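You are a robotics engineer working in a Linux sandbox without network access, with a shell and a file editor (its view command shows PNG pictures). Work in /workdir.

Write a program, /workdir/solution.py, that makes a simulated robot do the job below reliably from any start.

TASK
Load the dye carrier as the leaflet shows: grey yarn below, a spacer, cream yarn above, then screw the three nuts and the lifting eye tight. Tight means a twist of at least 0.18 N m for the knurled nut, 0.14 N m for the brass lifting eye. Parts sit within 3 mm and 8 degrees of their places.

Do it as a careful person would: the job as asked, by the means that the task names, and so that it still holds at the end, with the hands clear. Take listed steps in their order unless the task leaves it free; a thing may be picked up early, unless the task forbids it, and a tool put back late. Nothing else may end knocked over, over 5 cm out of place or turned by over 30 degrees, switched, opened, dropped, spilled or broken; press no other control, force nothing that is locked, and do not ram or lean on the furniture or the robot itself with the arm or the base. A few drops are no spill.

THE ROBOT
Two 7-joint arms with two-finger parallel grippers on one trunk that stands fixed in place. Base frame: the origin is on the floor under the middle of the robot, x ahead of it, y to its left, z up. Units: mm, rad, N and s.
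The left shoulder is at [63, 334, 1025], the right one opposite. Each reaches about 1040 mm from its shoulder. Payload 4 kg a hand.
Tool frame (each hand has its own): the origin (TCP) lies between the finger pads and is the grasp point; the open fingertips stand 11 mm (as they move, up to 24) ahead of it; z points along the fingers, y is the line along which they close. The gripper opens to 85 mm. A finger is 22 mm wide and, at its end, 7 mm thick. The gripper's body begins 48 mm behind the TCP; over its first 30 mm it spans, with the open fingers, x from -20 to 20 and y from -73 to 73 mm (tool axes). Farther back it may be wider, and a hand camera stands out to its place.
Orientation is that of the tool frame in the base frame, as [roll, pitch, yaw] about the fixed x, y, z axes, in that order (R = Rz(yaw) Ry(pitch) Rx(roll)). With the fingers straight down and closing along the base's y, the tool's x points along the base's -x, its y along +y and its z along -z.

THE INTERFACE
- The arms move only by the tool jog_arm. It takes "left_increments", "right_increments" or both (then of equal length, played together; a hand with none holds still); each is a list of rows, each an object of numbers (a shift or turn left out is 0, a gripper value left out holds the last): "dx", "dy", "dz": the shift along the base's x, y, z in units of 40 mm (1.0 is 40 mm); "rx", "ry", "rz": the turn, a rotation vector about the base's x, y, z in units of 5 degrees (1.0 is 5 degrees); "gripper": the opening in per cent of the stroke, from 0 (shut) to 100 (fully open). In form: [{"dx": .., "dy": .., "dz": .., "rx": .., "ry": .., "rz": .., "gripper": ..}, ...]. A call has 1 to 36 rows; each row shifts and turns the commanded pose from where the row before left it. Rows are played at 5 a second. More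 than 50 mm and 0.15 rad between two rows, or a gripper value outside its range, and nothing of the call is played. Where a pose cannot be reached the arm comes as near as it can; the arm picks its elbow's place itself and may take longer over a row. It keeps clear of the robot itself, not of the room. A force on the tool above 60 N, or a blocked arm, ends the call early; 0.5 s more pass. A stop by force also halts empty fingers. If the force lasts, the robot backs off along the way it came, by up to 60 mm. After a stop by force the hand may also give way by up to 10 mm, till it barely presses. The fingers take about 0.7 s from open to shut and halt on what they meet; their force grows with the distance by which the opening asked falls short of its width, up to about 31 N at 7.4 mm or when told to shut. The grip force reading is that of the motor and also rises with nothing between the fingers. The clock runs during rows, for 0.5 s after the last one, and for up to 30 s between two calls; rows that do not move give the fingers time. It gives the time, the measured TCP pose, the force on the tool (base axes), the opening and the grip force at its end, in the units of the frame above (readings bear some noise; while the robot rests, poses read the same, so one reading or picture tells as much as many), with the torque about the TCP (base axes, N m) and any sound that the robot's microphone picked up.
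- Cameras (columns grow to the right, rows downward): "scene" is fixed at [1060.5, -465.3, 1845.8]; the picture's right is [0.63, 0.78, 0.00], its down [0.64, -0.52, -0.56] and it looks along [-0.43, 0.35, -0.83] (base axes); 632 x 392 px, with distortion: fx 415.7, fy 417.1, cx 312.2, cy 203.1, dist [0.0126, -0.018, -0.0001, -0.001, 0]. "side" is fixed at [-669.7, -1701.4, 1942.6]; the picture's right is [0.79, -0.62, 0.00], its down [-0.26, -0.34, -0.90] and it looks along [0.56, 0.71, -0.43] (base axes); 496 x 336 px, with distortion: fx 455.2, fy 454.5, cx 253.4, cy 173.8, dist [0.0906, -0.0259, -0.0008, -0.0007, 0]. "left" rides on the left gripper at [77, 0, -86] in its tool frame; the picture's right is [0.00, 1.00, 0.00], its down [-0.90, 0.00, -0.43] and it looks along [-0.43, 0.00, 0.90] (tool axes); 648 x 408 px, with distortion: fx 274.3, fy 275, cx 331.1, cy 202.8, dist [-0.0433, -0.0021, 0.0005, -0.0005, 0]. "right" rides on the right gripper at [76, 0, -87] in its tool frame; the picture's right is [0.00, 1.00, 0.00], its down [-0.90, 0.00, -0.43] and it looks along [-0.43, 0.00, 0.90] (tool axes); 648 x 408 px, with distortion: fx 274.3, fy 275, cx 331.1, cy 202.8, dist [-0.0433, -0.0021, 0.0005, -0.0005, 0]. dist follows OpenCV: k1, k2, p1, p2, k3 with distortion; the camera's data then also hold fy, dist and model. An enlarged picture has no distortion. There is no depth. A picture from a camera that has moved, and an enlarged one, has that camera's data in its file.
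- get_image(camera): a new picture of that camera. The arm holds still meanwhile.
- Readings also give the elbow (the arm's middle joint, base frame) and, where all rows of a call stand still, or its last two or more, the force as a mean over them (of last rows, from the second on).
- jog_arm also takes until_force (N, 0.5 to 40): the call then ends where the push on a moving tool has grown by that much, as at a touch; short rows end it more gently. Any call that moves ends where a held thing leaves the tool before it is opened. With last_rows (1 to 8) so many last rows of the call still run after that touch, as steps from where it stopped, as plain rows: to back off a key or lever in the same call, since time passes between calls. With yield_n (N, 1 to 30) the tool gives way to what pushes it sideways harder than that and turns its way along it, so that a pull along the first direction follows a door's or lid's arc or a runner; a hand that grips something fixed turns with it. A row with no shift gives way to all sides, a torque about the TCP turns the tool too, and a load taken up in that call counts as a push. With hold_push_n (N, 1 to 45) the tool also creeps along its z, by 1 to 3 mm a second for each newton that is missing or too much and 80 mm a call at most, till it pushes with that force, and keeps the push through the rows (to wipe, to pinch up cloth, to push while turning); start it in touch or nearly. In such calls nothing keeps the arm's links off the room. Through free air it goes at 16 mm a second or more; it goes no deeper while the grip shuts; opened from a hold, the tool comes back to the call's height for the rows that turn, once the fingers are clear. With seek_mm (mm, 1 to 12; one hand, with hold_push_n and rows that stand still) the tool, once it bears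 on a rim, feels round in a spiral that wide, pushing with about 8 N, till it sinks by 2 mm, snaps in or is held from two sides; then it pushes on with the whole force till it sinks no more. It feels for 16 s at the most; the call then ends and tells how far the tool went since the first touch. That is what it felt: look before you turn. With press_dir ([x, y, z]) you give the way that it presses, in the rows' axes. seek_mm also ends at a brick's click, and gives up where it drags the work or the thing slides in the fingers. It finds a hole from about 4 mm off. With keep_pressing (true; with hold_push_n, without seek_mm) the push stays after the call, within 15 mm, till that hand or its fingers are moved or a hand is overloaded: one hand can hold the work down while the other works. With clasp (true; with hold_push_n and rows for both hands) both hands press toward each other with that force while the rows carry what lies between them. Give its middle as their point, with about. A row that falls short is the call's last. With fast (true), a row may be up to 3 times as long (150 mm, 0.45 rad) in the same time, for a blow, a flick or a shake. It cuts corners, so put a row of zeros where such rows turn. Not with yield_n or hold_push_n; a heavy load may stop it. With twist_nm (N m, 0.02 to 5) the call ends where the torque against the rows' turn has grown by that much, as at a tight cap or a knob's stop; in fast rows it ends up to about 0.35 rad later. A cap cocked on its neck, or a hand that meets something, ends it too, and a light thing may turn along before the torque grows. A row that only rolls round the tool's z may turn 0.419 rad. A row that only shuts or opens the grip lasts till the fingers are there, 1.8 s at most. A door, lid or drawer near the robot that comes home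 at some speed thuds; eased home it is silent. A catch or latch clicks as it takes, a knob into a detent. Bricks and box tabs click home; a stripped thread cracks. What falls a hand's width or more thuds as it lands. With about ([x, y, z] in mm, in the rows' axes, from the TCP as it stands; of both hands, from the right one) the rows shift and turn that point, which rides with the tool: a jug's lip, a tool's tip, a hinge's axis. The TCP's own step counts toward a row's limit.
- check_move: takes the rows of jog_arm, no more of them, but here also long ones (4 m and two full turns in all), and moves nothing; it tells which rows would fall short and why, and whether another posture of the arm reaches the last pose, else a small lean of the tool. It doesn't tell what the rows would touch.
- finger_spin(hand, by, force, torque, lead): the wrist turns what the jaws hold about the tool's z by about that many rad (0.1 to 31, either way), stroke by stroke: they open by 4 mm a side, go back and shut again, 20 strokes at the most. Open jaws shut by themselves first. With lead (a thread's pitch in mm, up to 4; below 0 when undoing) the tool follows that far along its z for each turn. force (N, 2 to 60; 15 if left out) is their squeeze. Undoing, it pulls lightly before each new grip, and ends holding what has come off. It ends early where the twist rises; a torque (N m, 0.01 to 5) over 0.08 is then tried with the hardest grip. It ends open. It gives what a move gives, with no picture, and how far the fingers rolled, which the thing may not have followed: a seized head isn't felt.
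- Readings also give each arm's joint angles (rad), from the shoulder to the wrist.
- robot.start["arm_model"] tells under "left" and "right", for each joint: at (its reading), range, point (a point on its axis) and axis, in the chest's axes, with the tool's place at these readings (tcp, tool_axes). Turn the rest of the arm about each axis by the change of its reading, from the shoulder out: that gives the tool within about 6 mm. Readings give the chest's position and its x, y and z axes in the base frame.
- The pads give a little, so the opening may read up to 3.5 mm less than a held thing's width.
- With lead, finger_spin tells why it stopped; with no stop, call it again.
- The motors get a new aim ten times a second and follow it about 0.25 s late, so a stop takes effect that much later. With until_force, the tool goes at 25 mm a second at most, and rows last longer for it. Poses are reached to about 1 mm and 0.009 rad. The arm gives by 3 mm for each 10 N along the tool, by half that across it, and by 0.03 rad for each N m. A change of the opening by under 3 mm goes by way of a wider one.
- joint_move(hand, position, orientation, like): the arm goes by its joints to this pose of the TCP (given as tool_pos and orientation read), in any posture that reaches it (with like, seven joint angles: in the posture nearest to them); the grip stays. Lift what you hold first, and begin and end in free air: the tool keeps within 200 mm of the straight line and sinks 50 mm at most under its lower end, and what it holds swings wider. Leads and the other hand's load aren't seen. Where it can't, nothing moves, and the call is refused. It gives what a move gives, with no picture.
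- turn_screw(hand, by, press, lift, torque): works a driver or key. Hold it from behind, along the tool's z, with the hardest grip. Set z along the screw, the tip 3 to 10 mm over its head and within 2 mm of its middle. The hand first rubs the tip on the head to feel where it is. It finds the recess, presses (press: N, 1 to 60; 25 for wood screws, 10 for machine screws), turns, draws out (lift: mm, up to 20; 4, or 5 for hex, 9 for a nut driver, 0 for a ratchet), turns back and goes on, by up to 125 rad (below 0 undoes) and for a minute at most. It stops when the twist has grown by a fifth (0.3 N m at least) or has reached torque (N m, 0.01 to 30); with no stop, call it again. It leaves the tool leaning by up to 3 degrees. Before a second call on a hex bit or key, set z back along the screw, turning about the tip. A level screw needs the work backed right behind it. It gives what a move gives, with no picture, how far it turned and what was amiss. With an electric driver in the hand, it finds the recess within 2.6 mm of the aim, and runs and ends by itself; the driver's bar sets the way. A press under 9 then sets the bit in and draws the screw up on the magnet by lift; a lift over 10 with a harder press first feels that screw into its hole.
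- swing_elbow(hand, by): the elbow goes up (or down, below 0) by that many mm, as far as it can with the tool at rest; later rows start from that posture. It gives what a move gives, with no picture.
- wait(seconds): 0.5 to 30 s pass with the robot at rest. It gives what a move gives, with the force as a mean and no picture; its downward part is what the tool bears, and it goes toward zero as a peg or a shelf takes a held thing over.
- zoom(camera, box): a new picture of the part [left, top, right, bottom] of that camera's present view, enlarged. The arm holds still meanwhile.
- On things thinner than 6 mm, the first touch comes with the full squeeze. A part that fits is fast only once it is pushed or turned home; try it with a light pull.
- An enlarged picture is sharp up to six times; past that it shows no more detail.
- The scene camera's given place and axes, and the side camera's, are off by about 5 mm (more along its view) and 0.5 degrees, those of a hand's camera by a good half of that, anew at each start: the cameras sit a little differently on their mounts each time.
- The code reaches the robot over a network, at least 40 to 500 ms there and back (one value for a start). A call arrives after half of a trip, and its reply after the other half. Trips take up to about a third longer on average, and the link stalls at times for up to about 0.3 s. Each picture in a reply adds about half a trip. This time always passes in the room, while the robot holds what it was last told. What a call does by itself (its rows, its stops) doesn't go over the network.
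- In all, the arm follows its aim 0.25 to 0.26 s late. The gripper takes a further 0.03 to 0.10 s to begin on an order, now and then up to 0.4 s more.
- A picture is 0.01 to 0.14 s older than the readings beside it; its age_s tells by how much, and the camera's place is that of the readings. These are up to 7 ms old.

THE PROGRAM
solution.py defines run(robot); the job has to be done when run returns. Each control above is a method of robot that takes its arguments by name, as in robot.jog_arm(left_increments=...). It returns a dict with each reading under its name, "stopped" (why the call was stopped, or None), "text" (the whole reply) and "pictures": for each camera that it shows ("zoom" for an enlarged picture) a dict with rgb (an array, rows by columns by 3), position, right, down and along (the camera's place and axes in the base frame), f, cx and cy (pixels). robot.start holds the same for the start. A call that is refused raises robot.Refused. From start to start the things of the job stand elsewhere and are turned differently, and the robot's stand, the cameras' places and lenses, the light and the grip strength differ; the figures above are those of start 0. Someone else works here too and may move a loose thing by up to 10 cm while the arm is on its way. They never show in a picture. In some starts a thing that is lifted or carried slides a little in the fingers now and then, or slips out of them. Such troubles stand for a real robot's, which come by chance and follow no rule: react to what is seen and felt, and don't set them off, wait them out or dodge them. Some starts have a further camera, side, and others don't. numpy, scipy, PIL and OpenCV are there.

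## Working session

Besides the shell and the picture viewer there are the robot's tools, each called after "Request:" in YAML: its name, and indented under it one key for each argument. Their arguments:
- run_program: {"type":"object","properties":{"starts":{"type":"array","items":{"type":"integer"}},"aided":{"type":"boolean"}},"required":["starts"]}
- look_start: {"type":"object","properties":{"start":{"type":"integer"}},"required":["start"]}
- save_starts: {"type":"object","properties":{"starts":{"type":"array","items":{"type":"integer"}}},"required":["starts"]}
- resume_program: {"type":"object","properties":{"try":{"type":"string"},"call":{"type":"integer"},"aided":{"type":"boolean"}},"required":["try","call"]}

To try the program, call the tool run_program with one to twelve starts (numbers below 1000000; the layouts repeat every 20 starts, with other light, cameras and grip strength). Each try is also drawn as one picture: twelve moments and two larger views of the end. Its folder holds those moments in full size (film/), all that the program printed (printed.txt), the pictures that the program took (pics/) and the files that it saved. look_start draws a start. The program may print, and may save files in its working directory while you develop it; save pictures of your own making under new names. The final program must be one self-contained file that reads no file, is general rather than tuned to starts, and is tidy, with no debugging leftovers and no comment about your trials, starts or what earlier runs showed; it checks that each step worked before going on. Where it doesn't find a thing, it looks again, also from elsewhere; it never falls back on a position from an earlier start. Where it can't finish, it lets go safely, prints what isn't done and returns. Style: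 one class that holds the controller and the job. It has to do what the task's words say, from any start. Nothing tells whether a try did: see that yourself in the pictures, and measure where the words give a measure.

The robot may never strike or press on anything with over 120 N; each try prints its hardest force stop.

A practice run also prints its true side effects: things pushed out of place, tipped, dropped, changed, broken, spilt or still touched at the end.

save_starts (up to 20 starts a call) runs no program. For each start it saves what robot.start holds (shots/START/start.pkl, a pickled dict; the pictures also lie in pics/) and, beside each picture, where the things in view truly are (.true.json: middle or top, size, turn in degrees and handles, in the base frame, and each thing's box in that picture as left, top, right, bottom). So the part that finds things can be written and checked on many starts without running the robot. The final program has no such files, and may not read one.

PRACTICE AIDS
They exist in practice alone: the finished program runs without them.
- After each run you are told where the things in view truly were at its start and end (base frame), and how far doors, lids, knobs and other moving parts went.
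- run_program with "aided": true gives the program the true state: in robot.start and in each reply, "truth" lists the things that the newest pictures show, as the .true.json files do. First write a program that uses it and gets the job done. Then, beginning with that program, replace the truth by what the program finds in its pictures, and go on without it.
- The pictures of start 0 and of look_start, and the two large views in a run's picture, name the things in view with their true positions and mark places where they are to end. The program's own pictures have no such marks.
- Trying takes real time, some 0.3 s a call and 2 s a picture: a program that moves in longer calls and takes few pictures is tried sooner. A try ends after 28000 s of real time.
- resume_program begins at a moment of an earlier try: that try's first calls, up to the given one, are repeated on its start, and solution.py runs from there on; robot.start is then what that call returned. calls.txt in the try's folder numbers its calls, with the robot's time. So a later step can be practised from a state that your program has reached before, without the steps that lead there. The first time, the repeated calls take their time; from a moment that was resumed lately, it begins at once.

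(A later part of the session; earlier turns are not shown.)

```bash
cd /workdir; ls runs | cut -d_ -f1 | uniq -c | tail -8; ls -d runs/013_*; grep -h -i "setback\|left the tool" runs/013_*/printed.txt runs/013_*/log.txt 2>/dev/null | cut -c1-130 | head -30; echo; grep -h " hold " runs/01[68]_*/log.txt | awk '$4>3.5||$5>3||$5<-3{printf "%s/%s/%s ",$3,$4,$5}'; echo; grep " lower " runs/01[68]_*/log.txt | awk '$NF<10' | cut -c1-150; python3 - <<'E'
import re,glob,numpy as np
o=[]
for d in sorted(glob.glob('runs/018_*')):
    T=[float(re.findall(r'\[(.*?)\]',l)[2].split()[2]) for l in open(d+'/log.txt') if ' turn ' in l]
    o.append(f'{np.mean(T[0:36:2]):.3f}/{np.std(T[0:36:2]):.3f}')
print(*o)
E
```

```text
      1 011
      1 012
     12 013
      2 014
      8 015
     12 016
      4 017
     12 018
runs/013_start0
runs/013_start1
runs/013_start11
runs/013_start12
runs/013_start14
runs/013_start16
runs/013_start18
runs/013_start19
runs/013_start2
runs/013_start3
runs/013_start5
runs/013_start7
4643.5 turn 49 [ 709.5 -171.5  850. ] [0.  0.6 0.6] [-0.2  -0.43  0.  ] 23.5 0.6 ght hand): the held thing left the tool; the comm
4648.4 turn 17 [ 709.5 -171.5  850. ] [-0.8 -0.3  1.4] [0.02 0.04 0.  ] 22.0 0.0 ght hand): the held thing left the tool; the comm
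4740.4 turn 17 [ 709.7 -171.4  850. ] [ 0.  -0.5 -0.4] [-0.04 -0.04 -0.08] 22.9 0.8 ght hand): the held thing left the tool; the c
4789.9 turn 25 [ 709.7 -171.6  850. ] [ 0.  -0.3 -0.3] [-0.02 -0.01  0.  ] 33.8 1.7 ght hand): the held thing left the tool; the c
624.4 turn 8 [534.9 -13.  850. ] [ 0.2 -0.7  0.7] [-0.07 -0.06 -0.03] 28.0 9.7 ght hand): the held thing left the tool; the comma

0.36/7.73/0.22 0.34/6.29/0.04 0.24/4.24/-1.48 0.34/5.65/0.03 0.24/4.2/-0.44 0.36/4.61/-0.22 0.25/4.52/0.77 0.49/3.87/0.11 0.36/11.18/-0.52 0.2/12.51/-0.48 0.3/6.43/0.34 0.47/3.55/-0.25 0.28/3.91/0.2 0.28/7.63/-0.52 0.35/3.71/-0.31 0.41/4.33/0.21 0.3/3.68/0.17 0.26/3.72/-0.06 0.3/7.86/-0.02 0.35/6.41/-0.2 0.37/3.88/-0.37 0.44/3.76/-0.6 0.13/11.65/0.02 
-0.002/0.027 0.004/0.022 0.004/0.024 0.003/0.028 -0.011/0.024 0.012/0.020 -0.009/0.034 0.010/0.026 0.004/0.024 -0.010/0.024 0.014/0.028 0.006/0.026
```

```bash
cd /workdir; ls; cat build.sh; wc -l src/*; cat src/e_job.py
```

```text
base.py
build.sh
data.py
ds.py
geo.py
leaf.py
mk.py
mont.py
mounts.pkl
off.py
off2.py
pics
plantest.py
rlog.py
runs
shots
solution.py
src
src_aided
start0
summ.py
t_cal.py
t_car.py
t_easel.py
t_err.py
t_hold.py
t_hold2.py
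t_ly.py
t_ly2.py
t_ly3.py
t_parts.py
t_reach.py
t_seat.py
t_sight.py
t_surv.py
t_tw.py
t_up.py
t_yarn.py
#!/bin/bash
# build.sh dev [extra.py] | final
cd /workdir
cat src/a_head.py <(echo) src/b_arms.py src/c_plan.py src/d_fit.py src/d_see.py src/e_job.py | cat -s > /dev/null
python3 - "$@" <<'PY'
import sys,re
s='\n\n'.join(open(f'src/{n}.py').read().rstrip('\n') for n in('a_head','b_arms','c_plan','d_fit','d_see','e_job'))+'\n'
if sys.argv[1]=='final': s=re.sub(r'^ *self\.note\(.*\n','',s,flags=re.M)
else: s+=open('src/z_dev.py').read()+''.join(open(f).read() for f in sys.argv[2:])
open('solution.py','w').write(s); compile(s,'solution.py','exec'); print(len(s.splitlines()),'lines')
PY
  269 src/a_head.py
  121 src/b_arms.py
  299 src/c_plan.py
  125 src/d_fit.py
  240 src/d_see.py
   72 src/d_stub.py
  287 src/e_job.py
   35 src/z_dev.py
   46 src/z_exp.py
   56 src/z_tip.py
 1550 total
    # ---------------------------------------------------------------- moving parts

    def take(self, plan):
        """Plans a move and checks its part from close by until the two agree, then picks the part up.

        Returns the move, or None if there is none.
        """
        for _ in range(5):
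            move = plan()
            self.note('move', move and (move.part.kind, move.hand, getattr(move, 'rod', None), move.pose.round()))
            if not move:
                return None
            hand, part = move.hand, move.part
            planned = askew(part, move.pose[3]), upright_at(part, move.pose)
            self.take_turn(hand)
            self.grip(hand, width_of(part) + 22)
            self.travel(hand, raised(move.pose, HOVER))
            self.sight(hand, part)
            pose = self.grip_pose(part, *move.pose[3:5])
            if np.allclose(pose, move.pose, atol=6) and np.allclose((askew(part, pose[3]), upright_at(part, pose)), planned, atol=12):
                self.pick(hand, part, pose)
                return move
        raise RuntimeError('the place of a part stays unsure')

    def pick(self, hand, part, pose):
        """Goes down on a part, grips it and lifts it."""
        width = width_of(part)
        self.grip(hand, width + 16)
        self.move(hand, raised(pose, HOVER - 15))
        self.move(hand, pose, until_force=5)
        if self.pose[hand][2] < pose[2] + 4 and abs(self.grip(hand, 0) - width) < 4.5:
            self.take_over(hand, part)
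            self.parts = [other for other in self.parts if other is not part]
        else:
            self.grip(hand, width + 16)
        self.note('picked', self.opening(hand), self.pose[hand][2] - pose[2])
        self.move(hand, raised(pose, HOVER))
        if not (self.held[hand] and self.holds(hand)):
            raise RuntimeError(f'the {KINDS[part.kind].name} did not come up with the hand')

    def take_over(self, hand, part):
        """Notes how a part that has just been gripped sits in the fingers."""
        place, frame = self.measured(hand)
        part.tilt = upright_at(part, self.pose[hand])
        part.offset = (middle_of(part) - place) @ frame * [1, 0, 1] - vertical(part.tilt) * KINDS[part.kind].height / 2
        self.held[hand] = part

    def empty(self, hand):
        """Stands whatever the hand holds on a free spot of the table."""
        if hand not in self.pose:
            self.reset_posture(hand)
        part = self.held[hand]
        if part and self.holds(hand):
            plan = self.down_plan(hand)
            self.note('down', part.tilt, plan and plan.pose.round())
            if not plan:
                raise RuntimeError(f'there is no room to put the {KINDS[part.kind].name} down')
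            self.travel(hand, raised(plan.pose, HOVER))
            if self.holds(hand):
                self.move(hand, raised(plan.pose, -1), until_force=4)
                self.grip(hand, width_of(part) + 22)
                self.play(hand, [None] * 4)
                self.move(hand, raised(plan.pose, HOVER))
        self.held[hand] = None

    def foot_height(self, hand):
        return self.in_hand(hand).foot[2] - self.table

    def line_up(self, hand, index):
        """Brings the held part over a rod's tip and returns the plan for putting it on."""
        part = self.held[hand]
        for _ in range(4):
            tip, offset, tilt = self.tip(index), part.offset, part.tilt
            plan = self.place_plan(hand, part.kind, index, offset, tilt)
            if not plan:
                break
            self.travel(hand, self.pose_for(tip + UP * 14, offset, plan.yaw, tilt))
            if not self.holds(hand):
                if apart(self.in_hand(hand).foot, tip) < 12:
                    return plan
                raise RuntimeError(f'the {KINDS[part.kind].name} slipped out of the fingers')
            self.check_hold(hand)
            if not self.check_carrier(hand, [self.in_hand(hand)]):
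                break
            if np.linalg.norm(self.tip(index) - tip) + np.linalg.norm(part.offset - offset) < 4 and abs(part.tilt - tilt) < 3:
                return plan
        raise RuntimeError(f'the {KINDS[part.kind].name} could not be lined up with its rod')

    def lower(self, hand, index, plan):
        """Slides the held part down its rod, feeling round where it catches."""
        part, rod, tip = self.held[hand], self.rod(index), self.tip(index)[2] - self.table
        stages = [(plan.release - 4, 6, 4)] if part.kind in TWIST else [(tip - 12, 4, 4), (plan.release, 4, 12)]
        spacing, count = (0.85, 20) if part.kind in TWIST else (1.5, 10)
        pattern = [spacing * np.sqrt(k) * heading(137.5 * k) for k in range(1, count + 1)]
        shift = np.zeros(3)

        def at(height):
            return self.pose_for(rod + shift + UP * height, part.offset, plan.yaw, part.tilt)

        if self.holds(hand) and self.foot_height(hand) > tip + 5:
            self.move(hand, at(tip + 5))
        for goal, tolerance, force in stages:
            while self.holds(hand) and self.foot_height(hand) > goal + tolerance:
                self.move(hand, at(goal), until_force=force)
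                height, push = self.foot_height(hand), self.reading(hand, 'ft_force') * [1, 1, 0]
                self.note('lower', part.kind, round(height, 1), goal, shift.round(1), (self.in_hand(hand).foot - rod)[:2], self.reading(hand, 'ft_force'), self.opening(hand))
                guided = height < tip - 25
                if height <= goal + tolerance or not self.holds(hand) or (guided and not pattern):
                    break
                if not pattern:
                    self.move(hand, raised(self.pose[hand], tip + 14 - height))
                    raise RuntimeError(f'the {KINDS[part.kind].name} does not go on its rod')
                step = pattern.pop(0)
                if guided:
                    shift = (self.in_hand(hand).foot - rod) * [1, 1, 0] + 0.1 * push
                else:
                    shift = shift + 0.25 * push if np.linalg.norm(push) > 2.5 else step
                    self.move(hand, raised(self.pose[hand], 6), at(height + 6))

    def withdraw(self, hand, index):
        """Opens the fingers and goes straight up until they are over the rod's tip and the part on it."""
        size = KINDS[self.held[hand].kind]
        self.grip(hand, size.width + 10)
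        self.held[hand] = None
        top = max(self.tip(index)[2], self.table + size.rest + size.height)
        self.move(hand, raised(self.pose[hand], max(0, top + 30 - self.pose[hand][2])))

    def put_on(self, hand, index):
        """Puts the held part on a rod. Where it is then seen to hang too high, the hand takes hold of it again."""
        part, plan = self.held[hand], self.line_up(hand, index)
        highest = KINDS[part.kind].rest + (4.5 if part.kind in TWIST else 8)
        for _ in range(3):
            self.lower(hand, index, plan)
            self.withdraw(hand, index)
            clear = self.pose[hand]
            self.loaded[index].append(part.kind)
            part = self.inspect(hand, index, highest)
            if part.height < highest:
                return
            pose = self.grip_pose(part, plan.yaw, clear[4])
            self.travel(hand, raised(pose, max(25, clear[2] - pose[2])))
            self.move(hand, pose, until_force=5)
            self.grip(hand, 0)
            self.take_over(hand, part)
            self.loaded[index].pop()
        self.withdraw(hand, index)
        raise RuntimeError(f'the {KINDS[part.kind].name} does not go down on its rod')

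    # ---------------------------------------------------------------- screwing

    def turn(self, plan, height, yaw, step, before=(), after=(), **options):
        """Turns the hand about the rod to the yaw, ending with the part's foot at the height.

        Returns whether the twist stopped it.
        """
        hand, offset = plan.hand, self.stroke_offset(plan.kind, plan.tilt)
        start = self.pose[hand]
        count = int(abs(yaw - start[3]) / step) + 1
        feet = np.linspace(start[:3] + axes(start) @ offset, plan.axis + UP * height, count + 1)[1:]
        poses = [self.pose_for(point, offset, angle, plan.tilt)
                 for point, angle in zip(feet, np.linspace(start[3], yaw, count + 1)[1:])]
        why = self.play(hand, [*before, *poses, *after], **options)
        if self.holds(hand):
            place, frame = self.measured(hand)
            across = unit(frame[:, 1] * [1, 1, 0])
            plan.axis += 0.5 * across * ((place + frame @ offset - plan.axis) @ across)
            self.pose[hand][3] += wrap(bearing(-frame[:, 1]) - 90 - self.pose[hand][3]) if why else 0
        self.note('turn', round(self.pose[hand][3], 1), plan.axis[:2].round(1), self.reading(hand, 'ft_force'), self.reading(hand, 'torque'), self.opening(hand), self.reading(hand, 'grip_force'), (why or '')[20:70])
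        return 'torque' in (why or '')

    def twist(self, plan):
        """The torque that the hand now puts on the screw, as a mean of several readings."""
        readings = []
        for _ in range(3):
            self.state = self.robot.wait(seconds=0.5)
            lever = (self.measured(plan.hand)[0] - plan.axis) / 1000
            readings.append(self.reading(plan.hand, 'torque')[2] + np.cross(lever, self.reading(plan.hand, 'ft_force'))[2])
        self.note('twist', np.round(readings, 2))
        return np.mean(readings)

    def tighten(self, plan, height):
        """Turns on by small steps with the hardest grip. Returns whether the part then bears the wanted twist."""
        hand, wanted = plan.hand, TWIST_MARGIN * TWIST[plan.kind]
        self.grip(hand, 0)
        end, twist = max(plan.low, self.pose[hand][3] - 50), self.twist(plan)
        while self.pose[hand][3] > end:
            self.turn(plan, height, self.pose[hand][3] - np.clip(20 * (wanted - twist), 1.5, 5), 2)
            before, twist = twist, self.twist(plan)
            if min(twist, (before + twist) / 2) > wanted:
                return True
        return False

    def run_down(self, plan, height, yaw):
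        """Turns the part in strokes, from this height and yaw on. Returns whether it came tight."""
        hand, size, eye = plan.hand, KINDS[plan.kind], plan.kind == 'eye'
        low, squeeze = (plan.high - 90, 0) if eye else (plan.low, size.width - 6.0)
        tries = 0
        for _ in range(int(((height - size.seat) / PITCH + 3) * 360 / (plan.high - low))):
            self.turn(plan, height, yaw, 22, before=[44], after=[None, squeeze], fast=True)
            if tries > 4 or (not self.holds(hand) and self.opening(hand) < squeeze + 1.5):
                break
            if not eye:
                squeeze += np.clip((self.reading(hand, 'grip_force') - 19) / 8, -2, 2)
            lower = height - PITCH * (yaw - low) / 360
            fast = plan.tilt == 0 and lower > size.seat + 0.7
            stopped = self.turn(plan, lower - 0.3, low, 22 if fast else 8, twist_nm=0.15, fast=bool(fast))
            height = max(size.seat, height - PITCH * (yaw - self.pose[hand][3]) / 360)
            if stopped and self.tighten(plan, height - 0.3):
                return True
            tries += stopped
            yaw = plan.high - eye * ((plan.high - self.pose[hand][3] + 1) % 90 - 1)
        return False

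    def screw(self, index):
        """Screws the top part of a rod tight and looks that it is down on its seat."""
        kind = self.loaded[index][-1]
        size, plan = KINDS[kind], self.stroke_plan(kind, index)
        self.note('screw', plan)
        if not plan:
            raise RuntimeError(f'there is no room to turn the {size.name}')
        hand, offset = plan.hand, self.stroke_offset(kind, plan.tilt)
        self.take_turn(hand)
        self.grip(hand, 44)
        self.travel(hand, self.pose_for(self.rod(index) + UP * (size.rest + 25), offset, plan.high, plan.tilt))
        part = self.inspect(hand, index, np.inf)
        height = size.rest if part.height > size.seat + 3 else max(size.seat, part.height)
        yaw = plan.high - (kind == 'eye') * ((plan.high - yaw_of(part)) % 90)
        plan.axis = self.rod(index)
        self.travel(hand, self.pose_for(plan.axis + UP * (size.rest + 25), offset, yaw, plan.tilt))
        self.move(hand, self.pose_for(plan.axis + UP * height, offset, yaw, plan.tilt), until_force=5)
        tight = self.run_down(plan, height, yaw)
        self.note('screwed', tight)
        self.grip(hand, 44)
        self.move(hand, raised(self.pose[hand], 30))
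        if not tight or self.inspect(hand, index, size.seat + 4.5).height > size.seat + 4.5:
            raise RuntimeError(f'the {size.name} did not come tight on its seat')
        self.tight.add(index)

    # ---------------------------------------------------------------- the job

    def undone(self):
        """What is still to do, in words."""
        steps = []
        for index, stack in enumerate(STACKS):
            rod = 'the post' if index == POST else f'spindle {index + 1}'
            steps += [f'put the {KINDS[kind].name} on {rod}' for kind in stack if kind not in self.loaded[index]]
            steps += [f'screw the {KINDS[stack[-1]].name} on {rod} tight'] * (index not in self.tight)
        return steps

    def advance(self):
        """Does the next step of the job."""
        for index, stack in enumerate(STACKS):
            if self.loaded[index] == stack and index not in self.tight:
                return self.screw(index)
        kind = next(filter(self.open_rods, KINDS))
        move = self.take(lambda: self.load_plan(kind, self.open_rods(kind)))
        if move:
            return self.put_on(move.hand, move.rod)
        if self.take(lambda: self.shift_plan(kind)):
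            raise RuntimeError(f'the {KINDS[kind].name} has to be stood up or moved first')
        raise RuntimeError(f'no {KINDS[kind].name} was found within reach')

    def run(self):
        patience = PATIENCE
        while self.undone() and patience:
            try:
                for hand in HANDS:
                    self.empty(hand)
                self.look_round()
                while self.undone():
                    self.advance()
                    patience = PATIENCE
            except (RuntimeError, self.robot.Refused) as error:
                print(f'Setback: {error}.')
                self.note('SETBACK', error)
                patience -= 1
        for hand in HANDS:
            try:
                self.empty(hand)
                self.go_to_rest(hand)
            except (RuntimeError, self.robot.Refused) as error:
                print(f'The {hand} hand could not be cleared: {error}.')
        print('Not done: ' + '; '.join(self.undone()) + '.' if self.undone() else 'The carrier is loaded and screwed tight.')


def run(robot):
    CarrierLoader(robot).run()
```

```bash
cd /workdir; cat src/a_head.py src/b_arms.py
```

```text
"""Loads the dye carrier: grey yarn, spacers, cream yarn, three nuts and the lifting eye.

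Lengths are in mm and angles in degrees. A pose is (x, y, z, yaw, tilt, roll) of the TCP: at
zero angles the fingers point down and the hand's camera is on the side away from the robot;
tilt leans the fingers toward the camera's side, about the line along which they close.
Things are found by fitting their outlines to the edges in the hand cameras' pictures.
"""
import itertools
from copy import copy
from types import SimpleNamespace as Record

import cv2
import numpy as np
from scipy.spatial.transform import Rotation

HANDS = {'left': 1, 'right': -1}
UP = np.array([0.0, 0.0, 1.0])
UPPER_ARM, FOREARM, WRIST_TO_TCP, REACH = 420.8, 314.4, 309.5, 722.0
POSTURE = [0.0, 0.15, 0.0, 1.3, 0.0, 1.5, 0.0]
GIVE = np.array([0.15, 0.15, 0.3])  # mm per N along the tool's axes

# Heights on the carrier count from the table top.
PLATE_RADIUS, PLATE_TOP = 82.0, 24.0
SPINDLE_CIRCLE, SPINDLE_TIP, POST_TIP = 50.0, 145.0, 178.0
POST = 3  # the spindles are rods 0 to 2
PITCH = 1.25
PATIENCE = 7  # setbacks in a row after which the job is given up
HOVER = 66.0  # how far over its grip the hand waits, and how far it lifts a part straight up

# width: between the pads; grip: height of the fingertips over a standing part's foot; waist: how
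# far from its foot a lying part is gripped; seat: height of the foot when the part is home;
# rest: the same where it only sits on the start of its thread.
KINDS = {
    'grey': Record(name='grey yarn', radius=25.5, height=48, width=51, grip=32, waist=24, seat=24, rest=24),
    'spacer': Record(name='spacer', radius=19, height=12, width=38, grip=2.5, waist=6, seat=72, rest=72),
    'cream': Record(name='cream yarn', radius=25.5, height=48, width=51, grip=32, waist=24, seat=84, rest=84),
    'nut': Record(name='nut', radius=19, height=18, width=29, grip=6, waist=3, seat=132, rest=139.4),
    'eye': Record(name='lifting eye', radius=17, height=50, width=26, grip=5, waist=8, seat=166.5, rest=174),
}
STACKS = [['grey', 'spacer', 'cream', 'nut']] * 3 + [['eye']]
FALLEN = {'grey': [90], 'spacer': [90], 'cream': [90], 'nut': [112, 180], 'eye': [105, 83]}  # leans in which a part can lie
TWIST = {'nut': 0.18, 'eye': 0.14}  # N m that count as tight
TWIST_MARGIN = 1.35

# Round things as drums (radius, bottom, top) on one axis; a negative radius is a bore.
DRUMS = {
    'grey': [(25.2, 1.8, 46.1), (-6.7, 0.7, 47.3)],
    'cream': [(25.2, 1.8, 46.1), (-10.4, 0.7, 47.5)],
    'spacer': [(19, 0.8, 10.8), (-6.5, 0.8, 11)],
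    'nut': [(19, 1.2, 1.6), (13.9, 10, 16.4), (-4.4, 1, 16.8)],
    'eye': [(12.7, 0.5, 17.4)],
    'plate': [(PLATE_RADIUS, 20.6, 21.2)],
    'spindle': [(5.9, PLATE_TOP, 128), (4, 130, 144)],
    'post': [(6, PLATE_TOP, 164), (4.1, 166, 177)],
    'easel': [],
}
RING_HEIGHT, RING_RADIUS, RING_TUBE = 33.0, 13.0, 3.7
EASEL = Record(half_width=210.0, half_depth=96.0, lean=153.0, height=265.0)

# Middle and spread of brightness, warmth and greenness, counted from those of the table's wood.
STEEL = (0.4, -0.37, -0.03), (0.9, 0.17, 0.09)
COLOURS = {
    'grey': ((-0.18, -0.35, -0.03), (0.62, 0.15, 0.09)),
    'cream': ((0.58, -0.21, 0.0), (0.55, 0.14, 0.08)),
    'spacer': ((0.1, 0.8, -0.13), (0.9, 0.4, 0.12)),
    'eye': ((0.15, 0.4, 0.16), (1.1, 0.36, 0.1)),
    'easel': ((0.55, -0.3, -0.02), (0.7, 0.17, 0.08)),
    'nut': STEEL, 'plate': STEEL, 'spindle': STEEL, 'post': STEEL,
}
SHADE = np.array([(-0.35, 0, 0), (0.35, 0.05, 0)])
CONTRAST = np.float32([1, 3, 4])


def axes(pose):
    """The tool's axes, as columns, for one pose or many."""
    angles = np.asarray(pose, float)[..., 3:] * [1, -1, 1]
    return Rotation.from_euler('ZYZ', angles, degrees=True).as_matrix() * [1, -1, -1]


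def rotation(vector):
    return Rotation.from_rotvec(vector, degrees=True).as_matrix()


def heading(angle):
    """Level unit vectors that point in the given directions."""
    angle = np.radians(angle)
    return np.stack([np.cos(angle), np.sin(angle), np.zeros_like(angle)], -1)


def bearing(vector):
    return np.degrees(np.arctan2(vector[..., 1], vector[..., 0]))


def wrap(angle, period=360):
    return (angle + period / 2) % period - period / 2


def unit(vector):
    return vector / np.maximum(np.linalg.norm(vector, axis=-1, keepdims=True), 1e-9)


def apart(first, second):
    """The level distance between two points."""
    return np.hypot(first[0] - second[0], first[1] - second[1])


def grid(xs, ys, zs=(0.0,)):
    return np.stack(np.meshgrid(xs, ys, zs, indexing='ij'), -1).reshape(-1, 3)


def cheapest(plans):
    return min(filter(None, plans), key=lambda plan: plan.cost, default=None)


def fingertip(opening):
    """How far the fingertips stand ahead of the TCP."""
    return np.sqrt(57.5 ** 2 - (opening / 2 - 5.7) ** 2) - 33


def raised(pose, by):
    return pose + np.array([0, 0, by, 0, 0, 0])


def between(start, end, step=40.0, turn=8.0):
    """Evenly spaced poses after start, up to and including end."""
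    change = end - start
    count = max(np.linalg.norm(change[:3]) / step, np.hypot(change[4], abs(change[3]) + abs(change[5])) / turn)
    return np.linspace(start, end, int(np.ceil(count - 1e-6)) + 1 if count > 1 else 2)[1:]


def thing(kind, foot, yaw=0.0, lean=0.0, spin=0.0):
    """A thing at a place; its axis, the frame's z, leans toward the direction yaw."""
    frame = Rotation.from_euler('ZYZ', [yaw, lean, spin], degrees=True).as_matrix()
    return Record(kind=kind, foot=np.array(foot, float), frame=frame)


def resting(kind, middle, yaw, lean):
    """A part that stands or lies on a level surface, with its middle over the given point of it."""
    cosine, sine, _ = heading(float(lean))
    height = max(0, *(radius * abs(sine) - level * cosine for radius, *levels in DRUMS[kind] for level in levels))
    ring_on_edge = kind == 'eye' and 45 < lean < 90
    return thing(kind, middle + UP * height - heading(float(yaw)) * sine * KINDS[kind].height / 2, yaw, lean, 90 * ring_on_edge)


def middle_of(part):
    return part.foot + part.frame[:, 2] * KINDS[part.kind].height / 2


def yaw_of(item):
    return bearing(item.frame[:, 1]) - 90


def lying(part):
    return part.frame[2, 2] < 0.9


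def width_of(part):
    return 2 * KINDS['nut'].radius if part.kind == 'nut' and lying(part) else KINDS[part.kind].width


def askew(part, yaw):
    """How far a hand at this yaw has to turn to be square to the part."""
    if abs(part.frame[2, 2]) < 0.9:
        return wrap(bearing(part.frame[:, 2]) - yaw, 180)
    return wrap(yaw_of(part) + 90 - yaw, 180) if part.kind == 'eye' else 0.0


def upright_at(part, pose):
    """The tilt at which the hand would hold the part upright, having gripped it in this pose."""
    lean = np.degrees(np.arctan2(part.frame[:, 2] @ heading(pose[3]), part.frame[2, 2]))
    return 15 + wrap(pose[4] + lean - 15, 360 if part.kind in TWIST else 180)


def vertical(tilt):
    """The way up, in the axes of a tilted tool."""
    return axes([0, 0, 0, 0, tilt, 0])[2]


def moved(body, shift, turn=(0, 0, 0)):
    """The things of a body, turned about the foot of the first and shifted."""
    turn, pivot = rotation(turn), body[0].foot
    return [Record(kind=item.kind, foot=pivot + shift + turn @ (item.foot - pivot), frame=turn @ item.frame) for item in body]


def ring_line():
    """Points on the middle line of the eye's ring, whose hole looks along x."""
    return RING_RADIUS * heading(np.arange(0, 360, 10.0))[:, ::-1] + UP * RING_HEIGHT


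def outline(item, camera):
    """Points on the lines that a thing shows to a camera, and their outward normals across the view."""
    camera, lines = (camera - item.foot) @ item.frame, []
    for radius, bottom, top in DRUMS[item.kind]:
        radial = heading(np.linspace(0, 360, int(14 + 1.4 * abs(radius)), endpoint=False))
        for level, side in (bottom, -1), (top, 1):
            lines.append((abs(radius) * radial + UP * level, np.cross(UP, radial), radius * radial + max(radius, 0) * side * UP))
        if 0 < radius < np.hypot(*camera[:2]):
            half = np.degrees(np.arccos(radius / np.hypot(*camera[:2])))
            levels = np.arange(bottom + 1.5, top, 2 + (top - bottom) / 20)[:, None]
            lines += [(radius * side + UP * levels, UP, side) for side in heading(bearing(camera) + np.array([half, -half]))]
    if item.kind == 'eye':
        ray = unit(UP * RING_HEIGHT - camera)
        sides = Rotation.from_rotvec(np.arange(0, 360, 24.0)[:, None] * ray, degrees=True).apply(unit(np.cross(ray, [1, 2, 3])))
        lines += [(ring_line() + RING_TUBE * side, np.cross(ray, side), side) for side in sides]
    if item.kind == 'easel':
        front, width = -EASEL.half_depth, np.array([0, EASEL.half_width, 0])
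        foot, top, back = np.array([[front, 0, 0], [front + EASEL.lean, 0, EASEL.height], [-front, 0, 0]])
        lines += [(np.linspace(end - width, end + width, 24), width, out) for end, out in ((foot, foot - top), (top, top - foot))]
        lines += [(np.linspace(foot, end, 16) + side, end - foot, side) for end in (top, back) for side in (width, -width)]
    points, along, outward = (np.vstack([np.broadcast_to(line[k], line[0].shape) for line in lines]) for k in range(3))
    normals = unit(np.cross(points - camera, along))
    normals *= np.sign((normals * outward).sum(1, keepdims=True))
    return points @ item.frame.T + item.foot, normals @ item.frame.T


def hidden(points, camera, item):
    """Which of the points a round thing hides from the camera."""
    points = (points - item.foot) @ item.frame
    rays = (camera - item.foot) @ item.frame - points + 1e-6
    result = np.zeros(len(points), bool)
    for radius, bottom, top in DRUMS[item.kind]:
        first, last = np.sort(np.clip(([bottom + 0.1, top - 0.1] - points[:, 2:]) / rays[:, 2:], 0, 1)).T
        nearest = np.clip(-(points * rays)[:, :2].sum(1) / (rays[:, :2] ** 2).sum(1), first, last)
        result |= (last > first) & (np.linalg.norm((points + nearest[:, None] * rays)[:, :2], axis=1) < radius - 0.2)
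    if item.kind == 'eye':
        offsets, rays = ring_line() - points[:, None], unit(rays)[:, None]
        offsets -= np.maximum((offsets * rays).sum(2, keepdims=True), 0) * rays
        result |= np.linalg.norm(offsets, axis=2).min(1) < RING_TUBE - 0.1
    return result


def colour_of(item):
    """Middle and spread of a thing's colour; the ends of a lying part are in the shade."""
    return np.array(COLOURS[item.kind]) + lying(item) * SHADE


def likeness(colours, middle, spread):
    """From 0 to 1, how well colours match a wanted one."""
    return 1 / (1 + (((colours - middle) / spread) ** 2).sum(-1) ** 3)


def saturated(strength):
    return strength ** 2 / (strength ** 2 + 0.09)


class CarrierLoader:
    """Drives both arms, finds the parts with the hand cameras and loads the carrier."""

    def __init__(self, robot):
        self.robot = robot
        self.state = robot.start
        self.random = np.random.default_rng(0)
        chest = np.array(robot.start['chest position'])
        self.shoulder = {hand: chest + [*robot.start['arm_model'][hand]['point'][0][:2], 0] for hand in HANDS}
        self.aim = {hand: self.measured(hand) for hand in HANDS}
        self.pose = {}
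        self.held = {hand: None for hand in HANDS}
        self.mount = {hand: np.zeros(6) for hand in HANDS}
        self.lens = {hand: self.lens_of(hand) for hand in HANDS}
        self.wood = {}
        self.table = 850.0
        self.carrier = None
        self.easel = np.zeros((0, 4))
        self.spots = []
        self.doubts = []
        self.parts = []
        self.loaded = [[] for _ in STACKS]
        self.tight = set()

    # ---------------------------------------------------------------- arms

    def reading(self, hand, name):
        return np.array(self.state[f'{hand}_{name}'], float)

    def measured(self, hand):
        turn = Rotation.from_euler('xyz', self.reading(hand, 'orientation'))
        return self.reading(hand, 'tool_pos'), turn.as_matrix()

    def opening(self, hand):
        return float(self.reading(hand, 'gripper_width'))

    def rows(self, hand, steps, limit):
        """Turns poses, openings and pauses (None) into rows; also gives the aim after each."""
        place, frame = self.aim[hand]
        rows, aims = [], []
        for step in steps:
            if step is None or np.ndim(step) == 0:
                rows.append({'dx': 0.0} if step is None else {'gripper': float(np.clip(step / 0.85, 0, 100))})
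                aims.append((place, frame))
                continue
            turn = Rotation.from_matrix(axes(step) @ frame.T).as_rotvec()
            count = int(max(np.linalg.norm(step[:3] - place) / 48, np.linalg.norm(turn) / limit)) + 1
            for left in range(count, 0, -1):
                shift = np.round((step[:3] - place) / left, 1)
                place, frame = place + shift, Rotation.from_rotvec(turn / count).as_matrix() @ frame
                values = [*(shift / 40), *(np.degrees(turn) / count / 5)]
                rows.append(dict(zip(('dx', 'dy', 'dz', 'rx', 'ry', 'rz'), map(float, values))))
                aims.append((place, frame))
        return rows, aims

    def play(self, hand, steps, **options):
        """Plays the steps. Returns None, or why they ended early."""
        rows, aims = self.rows(hand, steps, 0.44 if options.get('fast') else 0.148)
        poses = np.array([self.pose[hand]] + [step for step in steps if np.ndim(step) == 1])
        for first in range(0, len(rows), 36):
            self.state = self.robot.jog_arm(**{f'{hand}_increments': rows[first:first + 36]}, **options)
            place, frame = self.measured(hand)
            why = self.state['stopped'] or ('out of reach' if 'out of reach' in self.state['text'] else None)
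            if why:
                off = np.linalg.norm(poses[:, :3] - place, axis=1) + 100 * np.linalg.norm(axes(poses) - frame, axis=(1, 2))
                self.aim[hand] = place, frame
                self.pose[hand] = np.r_[place, poses[off.argmin(), 3:]]
                return why
            self.aim[hand] = aims[first:first + 36][-1]
        self.pose[hand] = poses[-1]
        self.track_aim(hand)
        return None

    def track_aim(self, hand):
        """Draws the remembered aim toward the one that the pose and force readings imply."""
        (place, frame), (aim, aim_frame) = self.measured(hand), self.aim[hand]
        unloaded = place - frame @ (GIVE * (self.reading(hand, 'ft_force') @ frame))
        turn = Rotation.from_matrix(frame @ aim_frame.T).as_rotvec() - 0.03 * self.reading(hand, 'torque')
        self.aim[hand] = aim + 0.25 * (unloaded - aim), Rotation.from_rotvec(0.25 * turn).as_matrix() @ aim_frame

    def move(self, hand, *poses, **options):
        """Goes in straight lines through the poses."""
        steps, last = [], self.pose[hand]
        for pose in poses:
            steps += [None] * bool(steps) + list(between(last, pose))
            last = pose
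        return self.play(hand, steps, **options)

    def grip(self, hand, opening):
        self.play(hand, [opening, None])
        return self.opening(hand)

    def rest_pose(self, hand):
        return np.array([340, HANDS[hand] * 390, self.table + 370, 0, 10, 0], float)

    def reset_posture(self, hand):
        """Lifts the hand and brings it to rest with the elbow up and the wrist in mid-range."""
        rest = self.rest_pose(hand)
        self.pose.pop(hand, None)
        for height, reach in (self.table + 240, np.inf), (rest[2], 420):
            place = self.measured(hand)[0]
            shift = np.r_[min(0, reach - place[0]), 0, max(0, height - place[2])] / 40
            count = int(np.linalg.norm(shift)) + 1
            if np.linalg.norm(shift) > 0.1:
                self.state = self.robot.jog_arm(**{f'{hand}_increments': [{'dx': shift[0] / count, 'dz': shift[2] / count}] * count})
        for pose in rest, rest + [100, 0, 60, 0, 0, 0], rest + [60, -120 * HANDS[hand], 100, 0, 20, 0]:
            orientation = Rotation.from_matrix(axes(pose)).as_euler('xyz').tolist()
            try:
                self.state = self.robot.joint_move(hand=hand, position=pose[:3].tolist(), orientation=orientation, like=POSTURE)
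            except self.robot.Refused:
                self.state = self.robot.swing_elbow(hand=hand, by=150)
                continue
            self.aim[hand], self.pose[hand] = self.measured(hand), pose
            return
        raise RuntimeError(f'the {hand} arm found no way to its rest')

    def at_rest(self, hand):
        return np.abs(self.pose[hand] - self.rest_pose(hand)).max() < 5

    def go_to_rest(self, hand):
        if not self.at_rest(hand):
            self.travel(hand, self.rest_pose(hand))
            self.reset_posture(hand)

    def take_turn(self, hand):
        """Sends the other hand to rest so that this one has the table to itself."""
        for other in HANDS:
            if other != hand:
                self.go_to_rest(other)

    def travel(self, hand, goal):
        """Goes to the goal by a free route; it stops short where a held part is lost."""
        for _ in range(4):
            why = self.move(hand, *self.route(hand, goal))
            if not why or (self.held[hand] and not self.holds(hand)):
                return
            if 'left the tool' not in why:
                self.reset_posture(hand)
                if 'out of reach' not in why:
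                    break
        raise RuntimeError(f'the {hand} arm could not get to where it was needed')

    def holds(self, hand):
        return self.opening(hand) > 6 and self.reading(hand, 'grip_force') > 8
```

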